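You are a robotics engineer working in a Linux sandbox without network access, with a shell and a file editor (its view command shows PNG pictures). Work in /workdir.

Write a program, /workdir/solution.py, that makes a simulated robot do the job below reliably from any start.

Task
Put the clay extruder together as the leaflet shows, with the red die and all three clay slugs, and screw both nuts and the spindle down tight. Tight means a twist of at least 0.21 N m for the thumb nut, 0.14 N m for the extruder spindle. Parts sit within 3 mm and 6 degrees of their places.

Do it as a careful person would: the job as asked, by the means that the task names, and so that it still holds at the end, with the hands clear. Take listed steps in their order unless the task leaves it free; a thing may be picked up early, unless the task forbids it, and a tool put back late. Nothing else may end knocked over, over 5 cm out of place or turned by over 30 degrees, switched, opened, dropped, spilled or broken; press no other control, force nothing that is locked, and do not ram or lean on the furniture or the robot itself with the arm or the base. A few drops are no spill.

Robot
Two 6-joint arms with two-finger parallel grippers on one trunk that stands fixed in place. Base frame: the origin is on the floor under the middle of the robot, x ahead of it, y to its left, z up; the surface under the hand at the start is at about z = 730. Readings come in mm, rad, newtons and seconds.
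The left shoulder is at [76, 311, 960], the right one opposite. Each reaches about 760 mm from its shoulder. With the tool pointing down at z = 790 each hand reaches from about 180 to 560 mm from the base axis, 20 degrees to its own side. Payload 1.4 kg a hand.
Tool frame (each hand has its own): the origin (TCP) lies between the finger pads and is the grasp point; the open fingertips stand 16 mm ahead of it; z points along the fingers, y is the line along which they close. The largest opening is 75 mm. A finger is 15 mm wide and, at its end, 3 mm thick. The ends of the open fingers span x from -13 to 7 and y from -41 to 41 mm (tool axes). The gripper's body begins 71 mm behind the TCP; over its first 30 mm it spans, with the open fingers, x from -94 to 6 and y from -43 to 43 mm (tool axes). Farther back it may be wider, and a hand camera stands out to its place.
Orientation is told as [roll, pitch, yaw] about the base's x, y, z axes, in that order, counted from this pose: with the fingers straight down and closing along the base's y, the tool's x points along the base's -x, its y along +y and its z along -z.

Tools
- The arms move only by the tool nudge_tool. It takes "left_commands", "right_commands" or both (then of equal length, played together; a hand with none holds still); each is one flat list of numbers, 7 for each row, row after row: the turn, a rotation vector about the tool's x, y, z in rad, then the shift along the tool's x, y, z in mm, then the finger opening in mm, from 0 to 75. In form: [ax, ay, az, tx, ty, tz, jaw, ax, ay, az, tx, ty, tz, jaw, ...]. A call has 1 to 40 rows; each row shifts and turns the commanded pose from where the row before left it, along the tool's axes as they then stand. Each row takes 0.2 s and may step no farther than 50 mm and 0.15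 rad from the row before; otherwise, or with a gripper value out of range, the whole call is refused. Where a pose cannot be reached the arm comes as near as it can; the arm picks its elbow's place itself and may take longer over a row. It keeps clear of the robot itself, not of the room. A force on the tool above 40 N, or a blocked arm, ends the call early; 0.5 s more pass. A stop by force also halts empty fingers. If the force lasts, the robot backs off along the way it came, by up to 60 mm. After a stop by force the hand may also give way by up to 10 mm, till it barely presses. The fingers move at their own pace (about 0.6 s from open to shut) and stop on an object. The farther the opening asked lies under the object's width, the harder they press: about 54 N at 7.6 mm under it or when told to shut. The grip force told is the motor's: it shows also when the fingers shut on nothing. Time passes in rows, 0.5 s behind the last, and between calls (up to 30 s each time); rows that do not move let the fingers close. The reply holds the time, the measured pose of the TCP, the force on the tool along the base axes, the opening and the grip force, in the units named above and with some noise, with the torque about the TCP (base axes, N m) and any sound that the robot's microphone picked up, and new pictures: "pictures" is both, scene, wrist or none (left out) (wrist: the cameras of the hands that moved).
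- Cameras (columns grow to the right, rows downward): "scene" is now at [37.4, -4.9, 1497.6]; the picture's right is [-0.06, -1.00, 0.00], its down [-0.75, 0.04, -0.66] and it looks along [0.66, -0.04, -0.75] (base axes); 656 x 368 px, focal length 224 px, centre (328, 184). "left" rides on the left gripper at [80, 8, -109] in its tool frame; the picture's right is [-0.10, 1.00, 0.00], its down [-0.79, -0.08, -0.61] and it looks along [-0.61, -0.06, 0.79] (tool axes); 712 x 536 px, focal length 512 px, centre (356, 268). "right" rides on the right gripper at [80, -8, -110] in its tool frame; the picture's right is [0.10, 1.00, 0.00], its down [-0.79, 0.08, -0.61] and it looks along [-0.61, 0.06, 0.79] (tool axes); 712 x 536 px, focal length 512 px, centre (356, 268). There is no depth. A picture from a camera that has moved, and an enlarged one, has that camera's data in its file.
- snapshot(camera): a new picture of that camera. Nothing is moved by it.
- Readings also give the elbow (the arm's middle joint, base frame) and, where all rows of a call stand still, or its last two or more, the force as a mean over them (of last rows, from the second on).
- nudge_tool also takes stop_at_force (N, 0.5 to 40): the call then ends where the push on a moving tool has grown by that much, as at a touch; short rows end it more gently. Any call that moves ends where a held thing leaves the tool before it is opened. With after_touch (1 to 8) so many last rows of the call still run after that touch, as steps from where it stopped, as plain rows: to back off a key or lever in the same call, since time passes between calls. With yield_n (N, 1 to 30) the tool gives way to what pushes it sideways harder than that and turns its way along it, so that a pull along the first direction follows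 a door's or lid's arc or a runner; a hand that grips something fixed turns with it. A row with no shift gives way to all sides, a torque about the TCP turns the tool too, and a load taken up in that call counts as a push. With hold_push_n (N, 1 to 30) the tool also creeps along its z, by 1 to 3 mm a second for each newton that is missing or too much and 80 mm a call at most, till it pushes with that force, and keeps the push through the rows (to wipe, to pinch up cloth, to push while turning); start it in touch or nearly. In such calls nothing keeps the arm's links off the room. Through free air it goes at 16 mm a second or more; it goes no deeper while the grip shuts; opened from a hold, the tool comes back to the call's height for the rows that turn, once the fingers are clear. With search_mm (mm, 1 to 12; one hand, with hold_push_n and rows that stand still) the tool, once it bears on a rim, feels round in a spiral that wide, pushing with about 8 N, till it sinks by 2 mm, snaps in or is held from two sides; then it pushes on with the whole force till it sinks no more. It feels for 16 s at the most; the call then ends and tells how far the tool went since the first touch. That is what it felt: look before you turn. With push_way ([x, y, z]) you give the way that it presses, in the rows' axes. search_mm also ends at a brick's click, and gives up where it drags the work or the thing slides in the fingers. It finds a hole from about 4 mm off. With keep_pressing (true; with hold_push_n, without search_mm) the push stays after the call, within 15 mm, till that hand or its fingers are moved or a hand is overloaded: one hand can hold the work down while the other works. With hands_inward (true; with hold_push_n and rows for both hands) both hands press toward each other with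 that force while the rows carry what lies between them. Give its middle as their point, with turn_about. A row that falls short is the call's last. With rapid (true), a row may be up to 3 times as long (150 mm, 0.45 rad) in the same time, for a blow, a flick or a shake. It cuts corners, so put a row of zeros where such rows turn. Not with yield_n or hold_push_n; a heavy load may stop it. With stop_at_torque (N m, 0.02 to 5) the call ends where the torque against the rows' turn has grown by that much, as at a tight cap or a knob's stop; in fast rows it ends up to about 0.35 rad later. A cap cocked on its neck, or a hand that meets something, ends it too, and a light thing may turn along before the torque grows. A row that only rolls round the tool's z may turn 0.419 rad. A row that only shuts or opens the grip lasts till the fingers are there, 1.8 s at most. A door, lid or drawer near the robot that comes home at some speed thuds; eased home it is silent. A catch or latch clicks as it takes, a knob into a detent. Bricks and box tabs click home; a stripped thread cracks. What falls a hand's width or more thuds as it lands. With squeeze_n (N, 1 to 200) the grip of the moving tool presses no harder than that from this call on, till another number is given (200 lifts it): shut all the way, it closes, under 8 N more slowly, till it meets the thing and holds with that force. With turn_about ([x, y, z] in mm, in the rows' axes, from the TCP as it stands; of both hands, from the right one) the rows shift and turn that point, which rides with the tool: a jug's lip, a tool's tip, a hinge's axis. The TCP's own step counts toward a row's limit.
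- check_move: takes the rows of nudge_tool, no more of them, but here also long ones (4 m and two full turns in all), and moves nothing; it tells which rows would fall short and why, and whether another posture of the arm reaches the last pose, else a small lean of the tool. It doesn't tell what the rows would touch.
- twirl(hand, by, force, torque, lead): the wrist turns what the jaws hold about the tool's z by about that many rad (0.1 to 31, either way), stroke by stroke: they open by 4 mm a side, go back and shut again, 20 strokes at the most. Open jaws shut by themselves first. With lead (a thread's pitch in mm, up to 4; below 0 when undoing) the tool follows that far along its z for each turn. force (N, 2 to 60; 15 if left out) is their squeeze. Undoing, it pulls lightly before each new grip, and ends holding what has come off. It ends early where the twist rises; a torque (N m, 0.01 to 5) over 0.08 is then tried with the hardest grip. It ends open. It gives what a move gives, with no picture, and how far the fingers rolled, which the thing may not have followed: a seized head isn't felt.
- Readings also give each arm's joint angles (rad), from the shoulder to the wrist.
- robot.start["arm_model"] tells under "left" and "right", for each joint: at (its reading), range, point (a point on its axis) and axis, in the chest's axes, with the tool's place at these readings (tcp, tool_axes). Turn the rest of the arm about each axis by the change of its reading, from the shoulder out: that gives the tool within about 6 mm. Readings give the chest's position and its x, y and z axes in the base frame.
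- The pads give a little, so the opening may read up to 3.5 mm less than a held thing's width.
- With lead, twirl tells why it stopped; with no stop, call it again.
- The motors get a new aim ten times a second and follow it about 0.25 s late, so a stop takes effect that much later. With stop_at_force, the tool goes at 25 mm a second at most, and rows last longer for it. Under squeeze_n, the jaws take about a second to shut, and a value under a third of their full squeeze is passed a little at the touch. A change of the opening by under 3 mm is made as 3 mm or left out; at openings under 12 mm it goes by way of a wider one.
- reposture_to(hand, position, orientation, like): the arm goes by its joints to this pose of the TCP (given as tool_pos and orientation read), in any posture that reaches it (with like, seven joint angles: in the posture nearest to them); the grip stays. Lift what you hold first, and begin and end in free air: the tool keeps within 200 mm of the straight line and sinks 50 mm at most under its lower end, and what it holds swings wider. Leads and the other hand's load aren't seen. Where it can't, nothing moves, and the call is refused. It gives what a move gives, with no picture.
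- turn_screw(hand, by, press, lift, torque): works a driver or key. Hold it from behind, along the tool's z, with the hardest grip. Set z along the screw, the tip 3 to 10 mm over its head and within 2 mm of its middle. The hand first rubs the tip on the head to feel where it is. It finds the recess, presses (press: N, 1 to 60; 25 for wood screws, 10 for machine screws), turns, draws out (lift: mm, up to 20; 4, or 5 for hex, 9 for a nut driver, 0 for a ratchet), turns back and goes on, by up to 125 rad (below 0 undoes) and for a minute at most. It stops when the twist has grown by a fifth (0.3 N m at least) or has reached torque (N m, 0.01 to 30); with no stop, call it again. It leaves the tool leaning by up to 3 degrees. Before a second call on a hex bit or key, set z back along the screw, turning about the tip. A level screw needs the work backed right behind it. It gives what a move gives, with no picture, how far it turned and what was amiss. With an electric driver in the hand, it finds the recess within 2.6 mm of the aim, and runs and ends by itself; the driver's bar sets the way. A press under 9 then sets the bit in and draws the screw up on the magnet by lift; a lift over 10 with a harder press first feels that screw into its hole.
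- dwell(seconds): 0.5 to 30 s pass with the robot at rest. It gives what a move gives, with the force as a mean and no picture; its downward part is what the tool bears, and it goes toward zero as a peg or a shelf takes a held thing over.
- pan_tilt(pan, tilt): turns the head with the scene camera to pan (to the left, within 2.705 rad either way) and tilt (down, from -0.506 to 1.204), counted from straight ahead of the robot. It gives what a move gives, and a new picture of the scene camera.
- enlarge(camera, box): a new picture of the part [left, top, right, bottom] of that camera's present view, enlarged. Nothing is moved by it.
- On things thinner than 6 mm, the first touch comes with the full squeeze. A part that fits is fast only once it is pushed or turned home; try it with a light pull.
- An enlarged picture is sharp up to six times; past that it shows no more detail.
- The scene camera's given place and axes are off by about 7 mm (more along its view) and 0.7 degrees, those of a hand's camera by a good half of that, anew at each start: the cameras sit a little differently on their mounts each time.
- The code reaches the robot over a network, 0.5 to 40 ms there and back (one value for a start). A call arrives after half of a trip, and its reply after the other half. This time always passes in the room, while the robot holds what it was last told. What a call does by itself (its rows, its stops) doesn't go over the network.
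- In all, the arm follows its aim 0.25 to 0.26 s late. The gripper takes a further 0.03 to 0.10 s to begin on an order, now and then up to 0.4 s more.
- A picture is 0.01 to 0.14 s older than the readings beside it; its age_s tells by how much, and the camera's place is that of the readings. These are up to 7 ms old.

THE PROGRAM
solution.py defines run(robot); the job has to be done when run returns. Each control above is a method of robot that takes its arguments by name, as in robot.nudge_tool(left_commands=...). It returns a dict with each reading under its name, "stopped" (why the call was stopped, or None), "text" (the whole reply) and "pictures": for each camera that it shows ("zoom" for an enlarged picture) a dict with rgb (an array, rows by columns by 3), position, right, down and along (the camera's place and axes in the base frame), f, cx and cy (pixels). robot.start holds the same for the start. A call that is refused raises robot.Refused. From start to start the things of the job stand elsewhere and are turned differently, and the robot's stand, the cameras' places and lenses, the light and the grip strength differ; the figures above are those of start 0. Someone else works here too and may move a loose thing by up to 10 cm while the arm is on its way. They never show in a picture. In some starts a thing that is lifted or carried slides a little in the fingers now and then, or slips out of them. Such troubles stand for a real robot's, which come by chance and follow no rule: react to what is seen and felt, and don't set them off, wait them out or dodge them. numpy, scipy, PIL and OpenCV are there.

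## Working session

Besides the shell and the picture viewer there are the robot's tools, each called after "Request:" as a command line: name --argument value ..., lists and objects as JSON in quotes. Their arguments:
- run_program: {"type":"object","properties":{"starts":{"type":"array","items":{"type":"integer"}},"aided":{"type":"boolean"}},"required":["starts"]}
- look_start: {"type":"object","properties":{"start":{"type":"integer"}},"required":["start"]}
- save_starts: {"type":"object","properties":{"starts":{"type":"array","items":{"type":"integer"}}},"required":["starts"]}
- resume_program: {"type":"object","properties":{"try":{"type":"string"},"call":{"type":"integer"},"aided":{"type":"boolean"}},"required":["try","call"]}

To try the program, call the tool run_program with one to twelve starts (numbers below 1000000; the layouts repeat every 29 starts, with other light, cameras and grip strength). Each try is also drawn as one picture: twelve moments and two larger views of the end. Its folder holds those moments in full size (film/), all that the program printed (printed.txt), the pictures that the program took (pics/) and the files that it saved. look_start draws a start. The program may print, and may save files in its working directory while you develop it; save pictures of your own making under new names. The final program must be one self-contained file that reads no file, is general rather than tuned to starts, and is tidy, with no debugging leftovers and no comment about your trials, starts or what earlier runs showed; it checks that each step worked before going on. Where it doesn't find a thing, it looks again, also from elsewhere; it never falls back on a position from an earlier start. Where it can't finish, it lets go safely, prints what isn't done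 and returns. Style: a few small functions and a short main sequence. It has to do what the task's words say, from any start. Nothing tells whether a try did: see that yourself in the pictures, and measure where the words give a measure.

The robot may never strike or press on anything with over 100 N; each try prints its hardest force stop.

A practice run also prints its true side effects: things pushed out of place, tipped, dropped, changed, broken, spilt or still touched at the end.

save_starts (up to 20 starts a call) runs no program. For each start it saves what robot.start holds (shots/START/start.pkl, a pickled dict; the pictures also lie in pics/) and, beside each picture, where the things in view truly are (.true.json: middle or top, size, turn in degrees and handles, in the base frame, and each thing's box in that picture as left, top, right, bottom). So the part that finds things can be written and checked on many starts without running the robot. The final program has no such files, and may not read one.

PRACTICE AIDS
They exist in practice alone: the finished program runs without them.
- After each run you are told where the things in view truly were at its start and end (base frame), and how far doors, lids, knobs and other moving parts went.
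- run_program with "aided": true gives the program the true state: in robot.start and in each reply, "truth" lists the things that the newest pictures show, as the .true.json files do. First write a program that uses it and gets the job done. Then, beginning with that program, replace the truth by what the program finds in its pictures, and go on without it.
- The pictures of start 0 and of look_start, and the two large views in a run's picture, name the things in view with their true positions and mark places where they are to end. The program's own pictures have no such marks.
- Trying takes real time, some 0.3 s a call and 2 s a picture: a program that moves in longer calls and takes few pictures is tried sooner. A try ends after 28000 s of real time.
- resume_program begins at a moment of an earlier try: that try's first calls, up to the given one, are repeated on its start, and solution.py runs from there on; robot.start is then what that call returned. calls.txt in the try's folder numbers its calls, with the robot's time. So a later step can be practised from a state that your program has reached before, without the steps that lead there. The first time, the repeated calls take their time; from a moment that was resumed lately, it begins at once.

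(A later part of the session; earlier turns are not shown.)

```bash
cd /workdir; cat src/arm.py; ls dev tools
```

```text
from kin import *
from vision import *


# ---------------------------------------------------------------- the robot and what it knows of the room

OPEN = 75.0
TRAVEL = np.array([450.0, 450, 350, 220, 220, 130])  # about how far the hand moves for a rad of each joint


class World:
    """The robot's newest readings and the things around it."""

    def __init__(self, robot):
        self.robot, self.readings = robot, robot.start
        self.things, self.mirages = [Thing("table", pose((600, 0, TABLE_Z)))], []
        self.rng = np.random.default_rng(0)
        self.head, self.arms = Head(self), [Arm(self, "left", 1), Arm(self, "right", -1)]

    def call(self, control, **arguments):
        reply = getattr(self.robot, control)(**arguments)
        if "left_tool_pos" in reply:
            self.readings = reply
        return reply

    def one(self, kind):
        return next(t for t in self.things if t.kind == kind)

    def all_but(self, *things):
        return [t for t in self.things if t not in things]

    def robot_parts(self, without=None):
        return [part for arm in self.arms if arm is not without for part in arm.parts(arm.q)]

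    def picture(self, camera, box):
        if box:
            return self.call("enlarge", camera=camera, box=box)["pictures"]["zoom"]
        return self.call("snapshot", camera=camera)["pictures"][camera]


def clearance(parts, things, count, enough=60.0):
    """The least gap between the parts (shapes, each with a stack of count poses) and the things."""
    gaps = np.full(count, enough)
    for shape, poses in parts:
        middles = apply(poses, shape.middle[None])[:, 0]
        for thing in things:
            near = np.flatnonzero(thing.distance(middles) - shape.radius < np.where(gaps < -5, -np.inf, gaps))
            if len(near):
                centres, radii = shape.balls
                distance = thing.shape.distance(apply(inv(thing.pose) @ poses[near], centres))
                gaps[near] = np.minimum(gaps[near], (distance - radii).min(1))
    return gaps


class Head:
    """The scene camera."""
    ERRORS = np.r_[7, 7, 9, np.full(3, 0.7 * DEG)]
    BERTH = 20.0

    def __init__(self, world):
        self.world, self.errors, self.lens = world, np.zeros(6), world.readings["pictures"]["scene"]

    def camera_at(self, told, errors):
        return told @ motion(errors * self.ERRORS)

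    def sight(self):
        return Sight(self.lens, self.camera_at(told_pose(self.lens), self.errors), self.world.robot_parts(), self.BERTH)

    def view(self, points=None, margin=10):
        """A picture of everything, or a close one of some points."""
        picture = self.world.picture("scene", points is not None and self.sight().box(points, margin))
        return View(picture, self, told_pose(picture), self.world.robot_parts())

    def mosaic(self, points):
        """One sharp picture of a wide area, pieced together from enlargements."""
        self.lens = self.world.picture("scene", None)
        sight = self.sight()
        tile, (low, high) = sight.size // 4, np.reshape(sight.box(points, 0), (2, 2))
        counts = -((low - high) // tile)
        corner = np.clip((low + high - counts * tile) // 2, 0, sight.size - counts * tile)
        boxes = [corner + tile * [[i, j], [i + 1, j + 1]] for j in range(counts[1]) for i in range(counts[0])]
        pictures = [self.world.picture("scene", box.ravel().tolist()) for box in boxes]
        tiles = [exposed_like(p["rgb"], self.lens["rgb"][top:bottom, left:right])
                 for p, ((left, top), (right, bottom)) in zip(pictures, boxes)]
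        picture = dict(pictures[0], rgb=np.vstack([np.hstack(row) for row in np.split(np.array(tiles), counts[1])]))
        return View(picture, self, told_pose(picture), self.world.robot_parts())


class Arm:
    """One arm. Its poses are true ones: the errors of its base, joints and hand are allowed for."""
    ERRORS = np.r_[4, 4, 4, np.array([0.7, 1, 0.7, 1, 1, 1, 2, 2, 3]) * DEG, 2, 2, 2, np.full(3, DEG)]
    BERTH = 0.1

    def __init__(self, world, name, side):
        self.world, self.name, self.side, self.errors, self.load = world, name, side, np.zeros(18), None
        self.lens, self.jaw, self.aim = world.readings["pictures"][name], min(self.opening, OPEN), self.told
        self.mount = inv(self.told) @ told_pose(self.lens)

    @property
    def other(self):
        return next(arm for arm in self.world.arms if arm is not self)

    @property
    def held(self):
        return self.load.at(self.tool @ self.load.pose)

    def reading(self, what):
        return np.array(self.world.readings[f"{self.name}_{what}"], float)

    @property
    def opening(self):
        return float(self.reading("opening"))

    @property
    def told(self):
        return pose(self.reading("tool_pos"), Rotation.from_euler("xyz", self.reading("orientation")).as_matrix() @ DOWN)

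    @property
    def q(self):
        return joints_for(self.side, self.told)

    @property
    def tool(self):
        return self.links_at(self.q)[3]

    @property
    def aimed(self):
        return self.links_at(joints_for(self.side, self.aim))[3]

    def corrections(self, errors=None):
        e = (self.errors if errors is None else errors) * self.ERRORS
        return motion(e[..., :6], shoulder(self.side)), e[..., 6:12], motion(e[..., 12:])

    def links_at(self, q, errors=None):
        base, offsets, tip = self.corrections(errors)
        upper, fore, wrist, tool = links(self.side, q + offsets)
        return base @ upper, base @ fore, base @ wrist, base @ tool @ tip

    def joints(self, tool):
        base, offsets, tip = self.corrections()
        return joints_for(self.side, inv(base) @ tool @ inv(tip)) - offsets

    def camera_at(self, q, errors=None):
        return self.links_at(q, errors)[3] @ self.mount

    def parts(self, q):
        *limbs, tool = self.links_at(q)
        return [Thing("robot", T, shape) for shape, T in [*zip((UPPER_ARM, FOREARM, WRIST), limbs), *hand_parts(tool, self.opening)]]

    def sight(self, q):
        return Sight(self.lens, self.camera_at(q), self.parts(q) + self.world.robot_parts(without=self))

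    def view(self, points=None, margin=10):
        """A picture of everything, or a close one of some points."""
        picture = self.world.picture(self.name, points is not None and self.sight(self.q).box(points, margin))
        return View(picture, self, self.q, self.world.robot_parts())

    def gaps(self, q, opening=None, load=None, ignore=(), enough=60.0):
        """For a stack of joint angles: the least gap to the things, and the least one to the rest of the robot."""
        upper, fore, wrist, tool = self.links_at(q)
        hand = hand_parts(tool, self.opening if opening is None else opening) + ([(load.shape, tool @ load.pose)] if load else [])
        moving, robot = hand + [(WRIST, wrist), (FOREARM, fore)], [TRUNK]
        if self.other not in ignore:
            robot += self.other.parts(self.other.q) + ([self.other.held] if self.other.load else [])
        own = clearance([(shape, inv(upper) @ T) for shape, T in hand], [Thing("robot", np.eye(4), UPPER_ARM)], len(q), enough)
        return np.c_[clearance(moving, self.world.all_but(*ignore), len(q), enough),
                     np.minimum(clearance(moving, robot, len(q), enough), own)]

    def clearance(self, q, opening=None, **options):
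        return self.gaps(q, opening, **options).min(1)

    def play(self, rows, **options):
        """Plays rows of shifts and turns. Tells why they were cut short, if they were."""
        commands = np.insert(rows, 6, self.jaw, axis=1).ravel().tolist()
        reply = self.world.call("nudge_tool", **{f"{self.name}_commands": commands}, **options)
        if self.load and (self.opening < 12 or "left the tool" in reply["text"]):
            kind, self.load, self.aim = self.load.kind, None, self.told
            raise Trouble(f"the {kind} slipped out of the fingers")
        return reply["stopped"] or "out of reach" in reply["text"] and "out of reach"

    def drive(self, path, touching=False, **stops):
        """Plays one row for each of these joint angles. Tells whether none of the stops came first.

        A free hand counts from where it stands, which takes up the sag of the joints; one that touches
        something counts from its last aim, so that its push doesn't pile up."""
        aims = [self.aim if touching else self.told]
        for aim in links(self.side, np.asarray(path))[3]:
            aims += [*steps_to(aims[-1], aim, 49, 0.149)]
        steps = inv(aims[:-1]) @ aims[1:]
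        rows = np.c_[rotvec(steps[:, :3, :3]), steps[:, :3, 3]]
        for first in range(0, len(rows), 40):
            if why := self.play(rows[first:first + 40], **stops):
                self.aim = self.told
                if not stops:
                    raise Trouble(f"the {self.name} arm was stopped: {why}")
                return False
        self.aim = aims[-1]
        return True

    def glide(self, target, pace=12.0, touching=False, **stops):
        """Goes straight to the target, by pace mm a row. Tells whether none of the stops came first."""
        path = self.joints(steps_to(self.aimed if touching else self.tool, target, pace, pace / 200))
        if joint_room(path).min() < -0.02:
            raise Trouble("the hand can't get there")
        return self.drive(path, touching, **stops)

    def settle(self, target, within=1.0):
        """Takes up what the soft joints have left of a move."""
        for _ in range(3):
            miss = gap(self.tool, target)
            if max(norm(miss[:3]), 70 * norm(miss[3:])) < within:
                break
            self.glide(target)

    def set_jaw(self, opening, **options):
        self.jaw = float(np.clip(opening, 0, OPEN))
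        self.play(np.zeros((1, 6)), **options)

    def route(self, goal, margin):
        """Corners of a way to these joint angles that keeps the margin, as far as the room allows."""
        ends = np.array([self.q, goal])
        end_gaps = self.gaps(ends, load=self.load) - 1

        def advance(a, b):
            """How far the straight way from a to b is free, and whether it is so all along."""
            q = np.linspace(a, b, int(norm((b - a) * TRAVEL) / 12) + 2)
            wanted = np.minimum((end_gaps + 0.1 * norm((q[1:, None] - ends) * TRAVEL)[..., None]).min(1), margin - 1)
            blocked = np.flatnonzero((self.gaps(q[1:], load=self.load, enough=margin) < wanted).any(1))
            return (q[max(blocked[0] - 2, 0)], False) if len(blocked) else (b, True)

        def grow(tree, toward):
            branch = min(tree, key=lambda branch: norm((branch[-1] - toward) * TRAVEL))
            reached, whole = advance(branch[-1], toward)
            tree.append(branch + [reached])
            return whole

        rng, count, trees = self.world.rng, 500, ([[ends[0]]], [[ends[1]]])
        bases = self.links_at(np.linspace(*ends, 5)[rng.choice([0, 0, 1, 2, 3, 4, 4], count)])[3]
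        moves = rng.normal([-40, 0, 90], [60, 50, 60], (count, 3)) * rng.uniform(0.2, 1.5, (count, 1))
        vias = self.joints(pose(moves) @ bases @ pose(axes=rot(rng.normal(size=(count, 3)) * 0.2)))
        for turn_, via in enumerate([goal, *vias[joint_room(vias) > 0.05]]):
            grow(trees[turn_ % 2], via)
            if grow(trees[1 - turn_ % 2], trees[turn_ % 2][-1][-1]):
                corners, rest = [ends[0]], trees[0][-1][1:-1] + trees[1][-1][::-1]
                while rest:
                    far = next((i for i in range(len(rest) - 1, 0, -1) if advance(corners[-1], rest[i])[1]), 0)
                    corners, rest = corners + [rest[far]], rest[far + 1:]
                return corners
        if margin < 8:
            raise Trouble("there is no free way for the arm")
        return self.route(goal, margin / 2)

    def travel(self, goal, margin=20.0):
        """Goes round the things to these joint angles."""
        corners, path = self.route(goal, margin), []
        for a, b in zip(corners, corners[1:]):
            tools = links(self.side, np.linspace(a, b, 11))[3]
            steps = gap(tools[:-1], tools[1:])
            count = int(10 * max(norm(steps[:, :3]).max() / 30, norm(steps[:, 3:]).max() / 0.12)) + 1
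            path += [*np.linspace(a, b, count + 1)[1:], b]
        self.drive(path)

    def park(self):
        """Goes up and aside, out of the way of the head's view and of the other arm."""
        place = (270, 425 * self.side, 1000)
        if norm(self.tool[:3, 3] - place) > 20:
            self.travel(self.joints(turn(Z, 30 * DEG * self.side, place) @ pose(axes=DOWN)))
dev:
armdata.py
armfit.py
common.py
common_old.py
dry.py
exp1.py
exp10.py
exp11.py
exp12.py
exp13.py
exp2.py
exp3.py
exp4.py
exp5.py
exp6.py
exp7.py
exp8.py
exp9.py
exp_flip.py
feas.py
feas2.py
grasps.py
mock.py
offline.py
pairs.py
scenes.py
tg.py
tlook.py
tp2.py
tp3.py
tp3s.py
tp4.py
tp5.py
tp6.py
tpairs.py
tsurvey.py
vpair.py
vw.py

tools:
P.pkl
allscenes.py
build.py
cal_0.pkl
cal_14.pkl
calib_data.py
cmd.py
dims.py
dims2.py
dims3.py
dims4.py
dv.py
ed.py
errmodel.py
errmodel2.py
final.py
fingers.py
lg.sh
ls_truth.py
mont.py
tm.py
ts.sh
```

```bash
cd /workdir; python - <<'E'
import glob,re
for d in sorted(glob.glob('runs/039_start*')):
    L=open(d+'/log.txt').read().split('\n'); out=[]
    for i,l in enumerate(L):
        if l.startswith('ARC'): out.append('\n   '+l[:30]+':')
        if 'STROKE' in l and ('False' in l or (i+10<len(L) and 'STROKE' in L[i+10] and 'False' in L[i+10])):
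            m=lambda s: float(re.search(r'M\[([^\]]*)\]',s).group(1).split(',')[2])
            out.append(f" [{l.split()[2][0]} {float(l.split()[3]):.0f}° before {m(L[i-3]):.2f} at {m(L[i-2]):.2f} open {m(L[i-1]):.2f}]")
    print(d,''.join(out))
E
sed -n 1150,1185p runs/039_start72/log.txt | cut -c1-330
```

```text
runs/039_start58 
   ARC left 40.0 152 (np.int64(32: [T 152° before -0.03 at 0.04 open 0.03] [F 60° before 0.05 at -0.04 open -0.01] [F 8° before 0.03 at -0.18 open -0.02] [F 4° before 0.08 at -0.31 open 0.01]
   ARC right 59.99999999999999 14: [T 144° before -0.02 at 0.02 open 0.01] [F 32° before 0.05 at -0.04 open 0.02] [F 8° before 0.00 at -0.04 open 0.02] [F 4° before -0.06 at -0.14 open 0.00]
   ARC left 59.99999999999999 136: [T 136° before -0.04 at 0.02 open -0.02] [F 128° before -0.01 at -0.21 open 0.00] [F 8° before 0.11 at -0.17 open -0.04] [F 0° before -0.15 at -0.23 open 0.03]
runs/039_start66 
   ARC left 20.0 164 (np.int64(33: [T 164° before 0.00 at 0.06 open -0.04] [F 64° before 0.00 at -0.14 open -0.01] [F 8° before 0.00 at -0.08 open -0.04] [F 4° before -0.05 at -0.14 open -0.05]
   ARC right 40.0 148 (np.int64(3: [T 148° before -0.03 at 0.02 open 0.00] [F 116° before -0.01 at -0.21 open -0.04] [F 8° before 0.01 at -0.03 open 0.01] [F 8° before 0.11 at -0.16 open 0.03]
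   ARC left 50.0 136 (np.int64(3): [T 136° before -0.01 at 0.07 open -0.01] [F 116° before -0.06 at -0.21 open 0.01] [F 8° before -0.21 at -0.18 open 0.03] [F 0° before -0.18 at -0.20 open -0.01]
runs/039_start67 
   ARC left 70.0 140 (np.int64(24: [T 140° before 0.00 at 0.05 open -0.02] [F 80° before -0.01 at -0.08 open -0.01] [F 8° before -0.07 at -0.25 open -0.01] [F 0° before 0.05 at -0.11 open -0.03]
   ARC right 70.0 144 (np.int64(1: [T 144° before 0.02 at 0.02 open 0.04] [F 20° before -0.02 at 0.05 open 0.01] [F 12° before 0.09 at -0.11 open -0.04] [F 0° before -0.04 at -0.17 open -0.01]
   ARC left 70.0 124 (np.int64(6): [T 124° before 0.00 at -0.05 open 0.03] [F 60° before -0.03 at -0.23 open -0.02] [F 0° before 0.10 at -0.18 open -0.01] [F 4° before -0.06 at -0.25 open 0.02]
runs/039_start68 
   ARC right 40.0 144 (np.int64(2: [T 144° before 0.01 at -0.02 open 0.03] [F 24° before 0.05 at -0.03 open -0.01] [F 8° before 0.08 at -0.09 open 0.01] [F 0° before 0.07 at -0.40 open -0.02]
   ARC left 29.999999999999996 15: [T 152° before 0.02 at 0.03 open -0.03] [F 36° before 0.01 at 0.01 open -0.01] [F 8° before -0.13 at -0.13 open -0.06] [F 0° before -0.06 at -0.14 open -0.03]
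   ARC left 59.99999999999999 136: [T 136° before 0.05 at 0.03 open 0.01] [F 120° before -0.03 at -0.18 open 0.01] [F 4° before 0.13 at -0.17 open -0.03] [F 4° before -0.01 at -0.25 open -0.02]
runs/039_start69 
   ARC left 20.0 184 (np.int64(21: [T 184° before 0.00 at 0.07 open 0.00] [F 152° before -0.02 at -0.06 open -0.02] [F 12° before 0.04 at -0.04 open -0.03] [F 0° before 0.01 at -0.09 open -0.04]
   ARC left 50.0 144 (np.int64(1): [T 144° before 0.03 at 0.01 open 0.01] [F 24° before 0.06 at -0.11 open -0.04] [F 8° before 0.07 at -0.04 open -0.01] [F 0° before 0.02 at -0.07 open 0.00]
   ARC left 50.0 136 (np.int64(2): [T 136° before -0.03 at 0.05 open 0.03] [F 128° before -0.01 at -0.22 open 0.01] [F 12° before 0.18 at -0.20 open 0.02] [F 4° before -0.05 at -0.28 open 0.04]
runs/039_start70 
   ARC right 59.99999999999999 14: [T 140° before 0.02 at 0.04 open 0.01] [F 76° before -0.03 at -0.14 open 0.01] [F 8° before -0.05 at -0.14 open 0.00] [F 4° before 0.03 at -0.14 open 0.02]
   ARC left 70.0 136 (np.int64(18: [T 136° before 0.01 at 0.06 open 0.02] [F 16° before 0.01 at -0.06 open 0.00] [F 8° before 0.00 at 0.06 open -0.05] [F 4° before 0.09 at -0.01 open -0.03]
   ARC right 70.0 128 (np.int64(1: [T 128° before -0.04 at 0.04 open 0.00] [F 120° before -0.03 at -0.23 open 0.00] [F 4° before 0.05 at -0.07 open 0.01] [F 4° before 0.07 at -0.18 open -0.02]
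runs/039_start71 
   ARC right 59.99999999999999 84: [T 84° before -0.06 at 0.02 open 0.00] [F 68° before 0.04 at -0.07 open -0.02] [F 8° before 0.05 at -0.10 open -0.03] [F 4° before 0.07 at -0.13 open -0.02]
   ARC right 59.99999999999999 13: [T 136° before 0.02 at 0.18 open 0.00] [F 4° before -0.05 at -0.06 open -0.02] [F 8° before 0.01 at -0.09 open -0.02] [F 4° before 0.04 at -0.14 open -0.02]
   ARC left 80.0 120 (np.int64(7): [T 120° before 0.01 at 0.18 open 0.01] [F 16° before 0.06 at -0.26 open 0.01] [F 4° before 0.06 at -0.21 open 0.03] [F 4° before 0.10 at -0.23 open -0.01]
   ARC right 70.0 120 (np.int64(8: [F 4° before 0.15 at -0.21 open 0.00] [F 4° before -0.05 at -0.16 open -0.01] [F 0° before -0.20 at -0.26 open -0.02]
runs/039_start72 
   ARC right 29.999999999999996 1: [T 152° before 0.06 at 0.07 open 0.03] [F 60° before 0.04 at -0.14 open -0.01] [F 8° before 0.03 at -0.03 open 0.01] [F 0° before -0.09 at -0.09 open -0.02]
   ARC right 20.0 176 (np.int64(8: [T 176° before -0.03 at 0.06 open 0.01] [F 72° before 0.04 at -0.08 open -0.02] [F 8° before -0.02 at -0.01 open -0.01] [F 4° before 0.02 at -0.16 open 0.00]
   ARC right 50.0 136 (np.int64(3: [T 136° before 0.03 at 0.03 open 0.01] [F 120° before 0.00 at -0.24 open -0.01] [F 4° before -0.14 at -0.23 open 0.03] [F 4° before -0.17 at -0.19 open 0.00]
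runs/039_start73 
   ARC left 20.0 180 (np.int64(21: [T 180° before 0.00 at 0.01 open 0.03] [F 24° before 0.06 at -0.04 open -0.03] [F 4° before -0.01 at -0.07 open 0.02] [F 4° before -0.03 at -0.05 open -0.03]
   ARC left 29.999999999999996 15: [T 156° before -0.02 at 0.08 open -0.02] [F 144° before -0.03 at -0.01 open -0.01] [F 8° before 0.01 at -0.06 open 0.01] [F 4° before 0.03 at -0.31 open 0.01]
   ARC left 40.0 136 (np.int64(9): [T 136° before -0.02 at 0.04 open 0.00] [F 108° before 0.02 at -0.22 open -0.02] [F 8° before -0.02 at -0.23 open 0.00] [F 0° before 0.10 at -0.16 open 0.01]
runs/039_start74 
   ARC right 50.0 144 (np.int64(8: [T 144° before 0.01 at 0.09 open -0.04] [F 12° before -0.07 at -0.06 open -0.02] [F 12° before 0.08 at -0.04 open 0.00] [F 0° before 0.00 at -0.11 open 0.02]
   ARC right 29.999999999999996 1: [T 152° before 0.06 at 0.02 open -0.01] [F 40° before 0.03 at -0.05 open 0.03] [F 8° before 0.02 at -0.09 open 0.04] [F 0° before -0.03 at -0.21 open 0.00]
   ARC right 59.99999999999999 13: [T 136° before -0.02 at 0.04 open -0.01] [F 120° before 0.04 at -0.26 open -0.04] [F 0° before -0.13 at -0.20 open -0.01] [F 4° before -0.19 at -0.23 open -0.02]
runs/039_start76 
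   ARC left 40.0 144 (np.int64(22: [T 144° before -0.07 at 0.06 open -0.01] [F 20° before -0.01 at -0.12 open -0.02] [F 8° before 0.00 at -0.05 open 0.03] [F 0° before 0.00 at -0.31 open 0.01]
   ARC right 40.0 144 (np.int64(3: [T 144° before 0.04 at 0.05 open 0.00] [F 36° before -0.02 at 0.00 open -0.01] [F 12° before 0.06 at -0.08 open -0.03] [F 4° before 0.11 at -0.16 open 0.02]
   ARC left 70.0 136 (np.int64(10: [T 136° before -0.04 at 0.05 open 0.01] [F 124° before -0.01 at -0.23 open 0.00] [F 4° before 0.07 at -0.22 open -0.01] [F 4° before 0.03 at -0.22 open -0.01]
runs/039_start77 
   ARC right 29.999999999999996 1: [T 152° before 0.00 at 0.02 open 0.02] [F 56° before -0.01 at -0.05 open -0.02] [F 12° before -0.02 at -0.14 open -0.02] [F 4° before -0.03 at -0.15 open -0.01]
   ARC left 29.999999999999996 15: [T 152° before 0.01 at 0.04 open 0.02] [F 44° before -0.06 at -0.07 open -0.01] [F 12° before -0.01 at -0.02 open -0.02] [F 4° before -0.13 at -0.13 open -0.02]
   ARC left 59.99999999999999 136: [T 136° before 0.00 at 0.05 open 0.00] [F 128° before 0.01 at -0.16 open 0.01] [F 4° before -0.15 at -0.25 open -0.02] [F 4° before 0.20 at -0.23 open -0.01]
#542 nudge_tool {'right_commands': 1, 'squeeze_n': 22} t=815.6 [418.6, -38.0, 939.4] F[1.9, 1.4, 0.4] M[-0.15, 0.19, 0.06] o=29.2 g=21.2 None  [4.4s]
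#543 nudge_tool {'right_commands': 20, 'stop_at_torque': 0.2} t=820.1 [418.0, -24.1, 937.2] F[-0.7, -1.5, -0.3] M[-0.12, 0.01, 0.07] o=29.1 g=21.1 None  [24.9s]
#544 nudge_tool {'right_commands': 1} t=821.1 [418.2, -24.2, 937.4] F[0.0, -0.8, -1.0] M[0.0, -0.03, 0.03] o=42.1 g=0.1 None  [2.1s]
  STROKE 13 True 152.0
#545 nudge_tool {'right_commands': 20} t=825.7 [418.3, -38.5, 940.1] F[-2.3, -0.1, -0.7] M[0.03, 0.0, -0.02] o=42.1 g=0.0 None  [6.2s]
#546 enlarge right [1.2s]
  anchor right 0.83 [ 1.35 -1.6   1.31  0.94 -0.31 -0.16] [0.1  0.18 0.37]
  knob 0.82 [ 0.63  0.11 -0.07  0.4   0.4  -0.  ] 173.9 TRUE [0.  0.  0.8] yaw 169.0 tilt 0 stand ([420.0, -85.0, 834.0], -90.0, 0)
  errors [ 1.41 -1.54  1.33  0.53 -1.59  1.67 -1.3   0.73  1.18]
#547 nudge_tool {'right_commands': 1} t=826.8 [417.7, -38.6, 939.5] F[0.7, 0.0, 0.3] M[0.0, -0.03, 0.01] o=42.1 g=0.0 None  [1.2s]
#548 nudge_tool {'right_commands': 1, 'squeeze_n': 22} t=828.2 [418.4, -38.7, 939.1] F[3.7, 0.6, 2.0] M[-0.13, 0.21, 0.04] o=29.2 g=21.2 None  [5.4s]
#549 nudge_tool {'right_commands': 20, 'stop_at_torque': 0.2} t=830.6 [412.3, -33.7, 939.0] F[-1.9, -0.7, -0.6] M[0.04, 0.03, -0.14] o=29.2 g=21.0 stopped in row 9 (right hand): the torque grew by the amount asked; the commanded pose is now the measured one stopped in row 9 (right hand): the torque grew by the amount asked; the 
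#550 nudge_tool {'right_commands': 1} t=831.6 [412.7, -34.1, 939.0] F[-0.8, -0.6, 0.6] M[-0.01, 0.0, -0.01] o=42.1 g=0.0 None  [2.7s]
  STROKE 14 False 60.00000000000001
#551 nudge_tool {'right_commands': 8} t=833.7 [416.5, -37.9, 941.2] F[-2.2, 0.4, -0.7] M[-0.02, -0.02, -0.01] o=42.1 g=0.0 None  [2.7s]
#552 enlarge right [2.4s]
  anchor right 0.82 [ 1.68 -2.04  1.13  0.81 -0.41 -0.1 ] [0.1  0.2  0.39]
  knob 0.79 [0.78 0.14 0.12 0.48 0.49 0.  ] 173.7 TRUE [ 0.  0. -0.] yaw 110.0 tilt 0 stand ([420.0, -85.0, 834.0], -90.0, 0)
  errors [ 1.57 -1.72  1.23  0.7  -1.77  1.57 -1.13  0.54  1.08]
#553 nudge_tool {'right_commands': 1} t=834.8 [418.7, -38.2, 939.7] F[-1.9, -0.1, 0.8] M[-0.02, 0.0, 0.02] o=42.1 g=0.1 None  [1.4s]
#554 nudge_tool {'right_commands': 1, 'squeeze_n': 200} t=835.8 [418.4, -37.7, 939.2] F[0.0, -0.3, 0.2] M[-0.05, 0.14, 0.03] o=28.8 g=55.3 None  [3.9s]
#555 nudge_tool {'right_commands': 39, 'stop_at_torque': 0.4} t=837.2 [416.7, -36.4, 939.1] F[-1.0, -0.8, 0.0] M[0.03, -0.09, -0.03] o=28.8 g=54.7 stopped in row 3 (right hand): the torque grew by the amount asked; the commanded pose is now the measured one stopped in row 3 (right hand): the torque grew by the amount asked; the 
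#556 nudge_tool {'right_commands': 1} t=838.1 [417.1, -36.5, 939.4] F[-0.6, -0.4, 0.8] M[-0.01, 0.01, 0.01] o=41.9 g=0.2 None  [2.4s]
  STROKE 15 False 7.999999999999998
#557 nudge_tool {'right_commands': 2} t=839.0 [418.0, -38.3, 940.2] F[-1.4, -1.0, -0.9] M[0.0, -0.04, -0.03] o=41.9 g=0.0 None  [1.1s]
#558 enlarge right [1.2s]
  anchor right 0.83 [ 1.5  -1.7   1.32  0.93 -0.29 -0.14] [0.1  0.18 0.38]
  knob 0.86 [ 0.42  0.17 -0.06  0.52  0.11 -0.  ] 173.7 TRUE [ 0.  0. -0.] yaw 102.0 tilt 0 stand ([420.0, -85.0, 834.0], -90.0, 0)
  errors [ 1.56 -1.63  1.28  0.69 -1.68  1.62 -1.14  0.63  1.13]
#559 nudge_tool {'right_commands': 1} t=840.3 [417.4, -38.7, 940.0] F[2.3, 0.9, -0.1] M[0.02, 0.01, 0.02] o=41.9 g=0.1 None  [1.2s]
#560 nudge_tool {'right_commands': 1, 'squeeze_n': 200} t=841.9 [418.6, -38.6, 939.5] F[-1.7, -0.6, 0.3] M[0.18, -0.26, -0.09] o=28.6 g=54.4 None  [6.1s]
#561 nudge_tool {'right_commands': 39, 'stop_at_torque': 0.4} t=842.9 [418.0, -37.3, 939.5] F[-1.9, -0.2, 0.3] M[0.02, -0.09, -0.09] o=28.6 g=54.0 stopped in row 3 (right hand): the torque grew by the amount asked; the commanded pose is now the measured one stopped in row 3 (right hand): the torque grew by the amount asked; the 
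#562 nudge_tool {'right_commands': 1} t=843.8 [418.2, -37.2, 939.9] F[-0.9, -0.5, -0.6] M[-0.01, 0.0, -0.02] o=41.7 g=0.0 None  [2.3s]
  STROKE 16 False 0.0
#563 nudge_tool {'right_commands': 9} t=846.2 [413.7, -33.6, 940.2] F[-1.7, -0.6, -0.9] M[0.0, 0.0, -0.01] o=41.7 g=0.0 None  [2.4s]
#564 nudge_tool {'right_commands': 6} t=847.9 [404.2, -43.3, 966.1] F[0.9, 0.0, -0.3] M[0.02, 0.0, 0.03] o=41.7 g=0.0 None  [1.6s]
```

```bash
cd /workdir; grep -l "torque" dev/exp*.py; for f in dev/exp1[0-3].py dev/exp_flip.py; do echo "== $f"; cat $f | head -40; done; ls runs | tr '\n' ' '; cat tools/build.py
```

```text
dev/exp3.py
dev/exp6.py
dev/exp9.py
== dev/exp10.py
def step(w, part, seat, hover, lead_in):
    kind = part.kind
    merit, arm, a, b = choose(w, part, seat, hover)
    log('STEP', kind, arm.name, merit, a.merit, b.merit, a.back, b.back, 'pitch', np.arctan2(-a.grip[2, 0], -a.grip[2, 2]) / DEG, show(part.pose @ a.grip))
    park(arm.other)
    take(arm, part, a); log('  truth', true_of(w, kind, arm.tool[:3, 3]), arm.held.middle, tilt(arm.held.pose) / DEG)
    checkpoint(w, f'{kind}_taken')
    tool = bring(arm, seat, b, hover)
    lower(arm, tool, hover, lead_in)
    seen = sight_load(arm, seat); log('  truth', true_of(w, kind, arm.tool[:3, 3]), apply(seen, arm.load.shape.middle), tilt(seen) / DEG)
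    arm.glide(shifted(arm.aimed, 2.5 * Z), touching=True)
    part = let_go(arm, b.back); part.pose = seat
    arm.view(part.points); log('  truth', true_of(w, kind, part.middle), part.middle)
    checkpoint(w, f'{kind}_on')
    screw_down(w, part)
    checkpoint(w, f'{kind}_done')
def main(robot):
    w = restore(robot, '022_start22/state_nut_stop.pkl'); st = w.one('stand'); arm = w.arms[1]
    arm.set_jaw(42); arm.glide(backed(arm.tool, 40)); w.things.append(Thing('nut', st.pose @ pose((56, 0, 174)), resting=False))
    step(w, [t for t in w.things if t.kind == 'nut' and t.resting][0], st.pose @ pose((-56, 0, 181.5)), 12, 4.5)
    sp = w.one('spindle'); R = np.array([[.68, .7, .2], [-.03, .3, -.95], [-.73, .65, .22]]); sp.pose = pose((343, -333, 745), rot(rotvec(R))) @ pose((0, 0, -50.5))
    step(w, sp, st.pose @ pose((0, 0, 165)), 25, 17)
== dev/exp11.py
def main(robot):
    w = restore(robot, '026_start22/state_spindle_in.pkl'); st = w.one('stand'); arm = w.arms[1]
    seat = st.pose @ pose((0, 0, 169))
    arm.glide(shifted(arm.tool, -1 * Z), touching=True)
    part = let_go(arm, 40); part.pose = twin('spindle', seat, part.pose)
    arm.other.view(); log('  truth', true_of(w, 'spindle', part.middle), part.middle)
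    checkpoint(w, 'spindle_on')
    screw_down(w, part)
    checkpoint(w, 'spindle_done')
    arm.view(); log('  truth', true_of(w, 'spindle', part.middle), true_of(w, 'piston', part.middle), part.middle)
== dev/exp12.py
def main(robot):
    w = World(robot); w.things = [Thing('clutter', pose((720, 0, 730)), Shape(Solid((700, 1200), 0, 200), spacing=200))]
    for a in w.arms: park(a)
    w.head.lens = w.call('pan_tilt', pan=0, tilt=0.95)['pictures']['scene']; truth = robot.truth
    w.head.mosaic(np.array([(x, y, z) for x in (220, 800) for y in (-500, 500) for z in (730, 800)]))
    pickle.dump((w.head.lens, truth), open('overview.pkl', 'wb'))
    w.call('pan_tilt', pan=2.5, tilt=-0.4)
== dev/exp13.py
SEATS = {'die': (0, 53, 11), 'barrel': (0, 57, 17), 'slug': (0, 132, 16), 'piston': (0, 133, 15), 'yoke': (0, 160, 31), 'nut': (56, 181.5, 10), 'spindle': (0, 169, 18)}
def main(robot):
    w = World(robot); prepare(w); checkpoint(w, 'prepared')
    for t in w.things: log('THING', versus(w, t))
    print('missing', [k for k in LOOKS if missing(w, k)], 'cpu', round(time.process_time()))
    for part in [t for t in w.things if t.kind in GRIPS]:
        if part.kind not in ('nut', 'spindle') and tilt(part.pose) < 8 * DEG: continue
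        x, z, hover = SEATS[part.kind]
        c = choose(w, part, w.one('stand').pose @ pose((x, 0, z)), hover)
        if not c: print('no way', versus(w, part)); continue
        merit, arm, a, b = c; arm.other.park()
        log('PART', versus(w, part), arm.name, merit, a.back, 'pitch', np.arctan2(-a.grip[2, 0], -a.grip[2, 2]) / DEG)
        arm.set_jaw(GRIPS[part.kind].width + 14)
        arm.travel(arm.joints(backed(part.pose @ a.grip, a.back)))
        arm.view(); arm.view(part.points, 25)
== dev/exp_flip.py
from common import *
def main(robot):
    if robot.start.get('clock') == 0: return job(robot)
    f = open('/workdir/runs/037_start59/views.pkl', 'rb')
    while (r := pickle.load(f))['n'] < 624: pass
    job(robot, world_of(robot, r), first=8)
003_start0 004_start0 005_start0 006_start0 007_start0 007_start10 007_start14 007_start22 007_start28 007_start7 008_start14 009_start14 010_start14 011_start14 012_start14 013_start14 014_start22 015_start22 016_start22 017_start22 018_start22 019_start22 020_start22 021_start22 022_start22 023_start22 024_start22 025_start22 026_start22 027_start22 028_start14 028_start24 029_start0 029_start1 029_start10 029_start11 029_start2 029_start3 029_start4 029_start5 029_start6 029_start7 029_start8 029_start9 030_start12 030_start13 030_start15 030_start16 030_start17 030_start18 030_start19 030_start9 031_start20 031_start21 031_start22 031_start23 031_start25 031_start26 031_start27 031_start28 032_start1 032_start14 032_start15 032_start2 032_start26 032_start9 033_start17 033_start2 033_start22 034_start1 034_start11 034_start13 034_start14 034_start15 034_start18 034_start24 034_start25 034_start4 034_start5 034_start7 034_start9 035_start1 035_start25 035_start29 035_start31 035_start32 035_start35 035_start38 035_start40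 035_start42 035_start43 035_start44 035_start47 036_start37 036_start39 036_start41 036_start45 036_start46 036_start48 036_start49 036_start50 036_start52 036_start55 036_start56 036_start60 037_start51 037_start53 037_start54 037_start57 037_start58 037_start59 037_start61 037_start62 037_start63 037_start65 037_start75 037_start84 038_start59 039_start58 039_start66 039_start67 039_start68 039_start69 039_start70 039_start71 039_start72 039_start73 039_start74 039_start76 039_start77 040_start78 040_start79 040_start80 040_start81 040_start82 040_start83 040_start85 040_start86 040_start87 040_start88 040_start89 040_start90 import sys,re
"""build.py main.py [final]: concatenates the modules into solution.py"""
import os
order=['geom','kin','vision','arm','calib','survey','plan','job','screw','main']
out=[]
names=[f'/workdir/src/{n}.py' for n in order if os.path.exists(f'/workdir/src/{n}.py')]+sys.argv[1:]
for n in names:
    s=re.sub(r'^from \w+ import \*\n','',open(n).read(),flags=re.M).strip('\n')
    out.append(s)
open('/workdir/solution.py','w').write('\n\n\n'.join(out)+'\n')
compile(open('/workdir/solution.py').read(),'solution.py','exec');print('built',sum(o.count('\n')+3 for o in out),'lines')
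```

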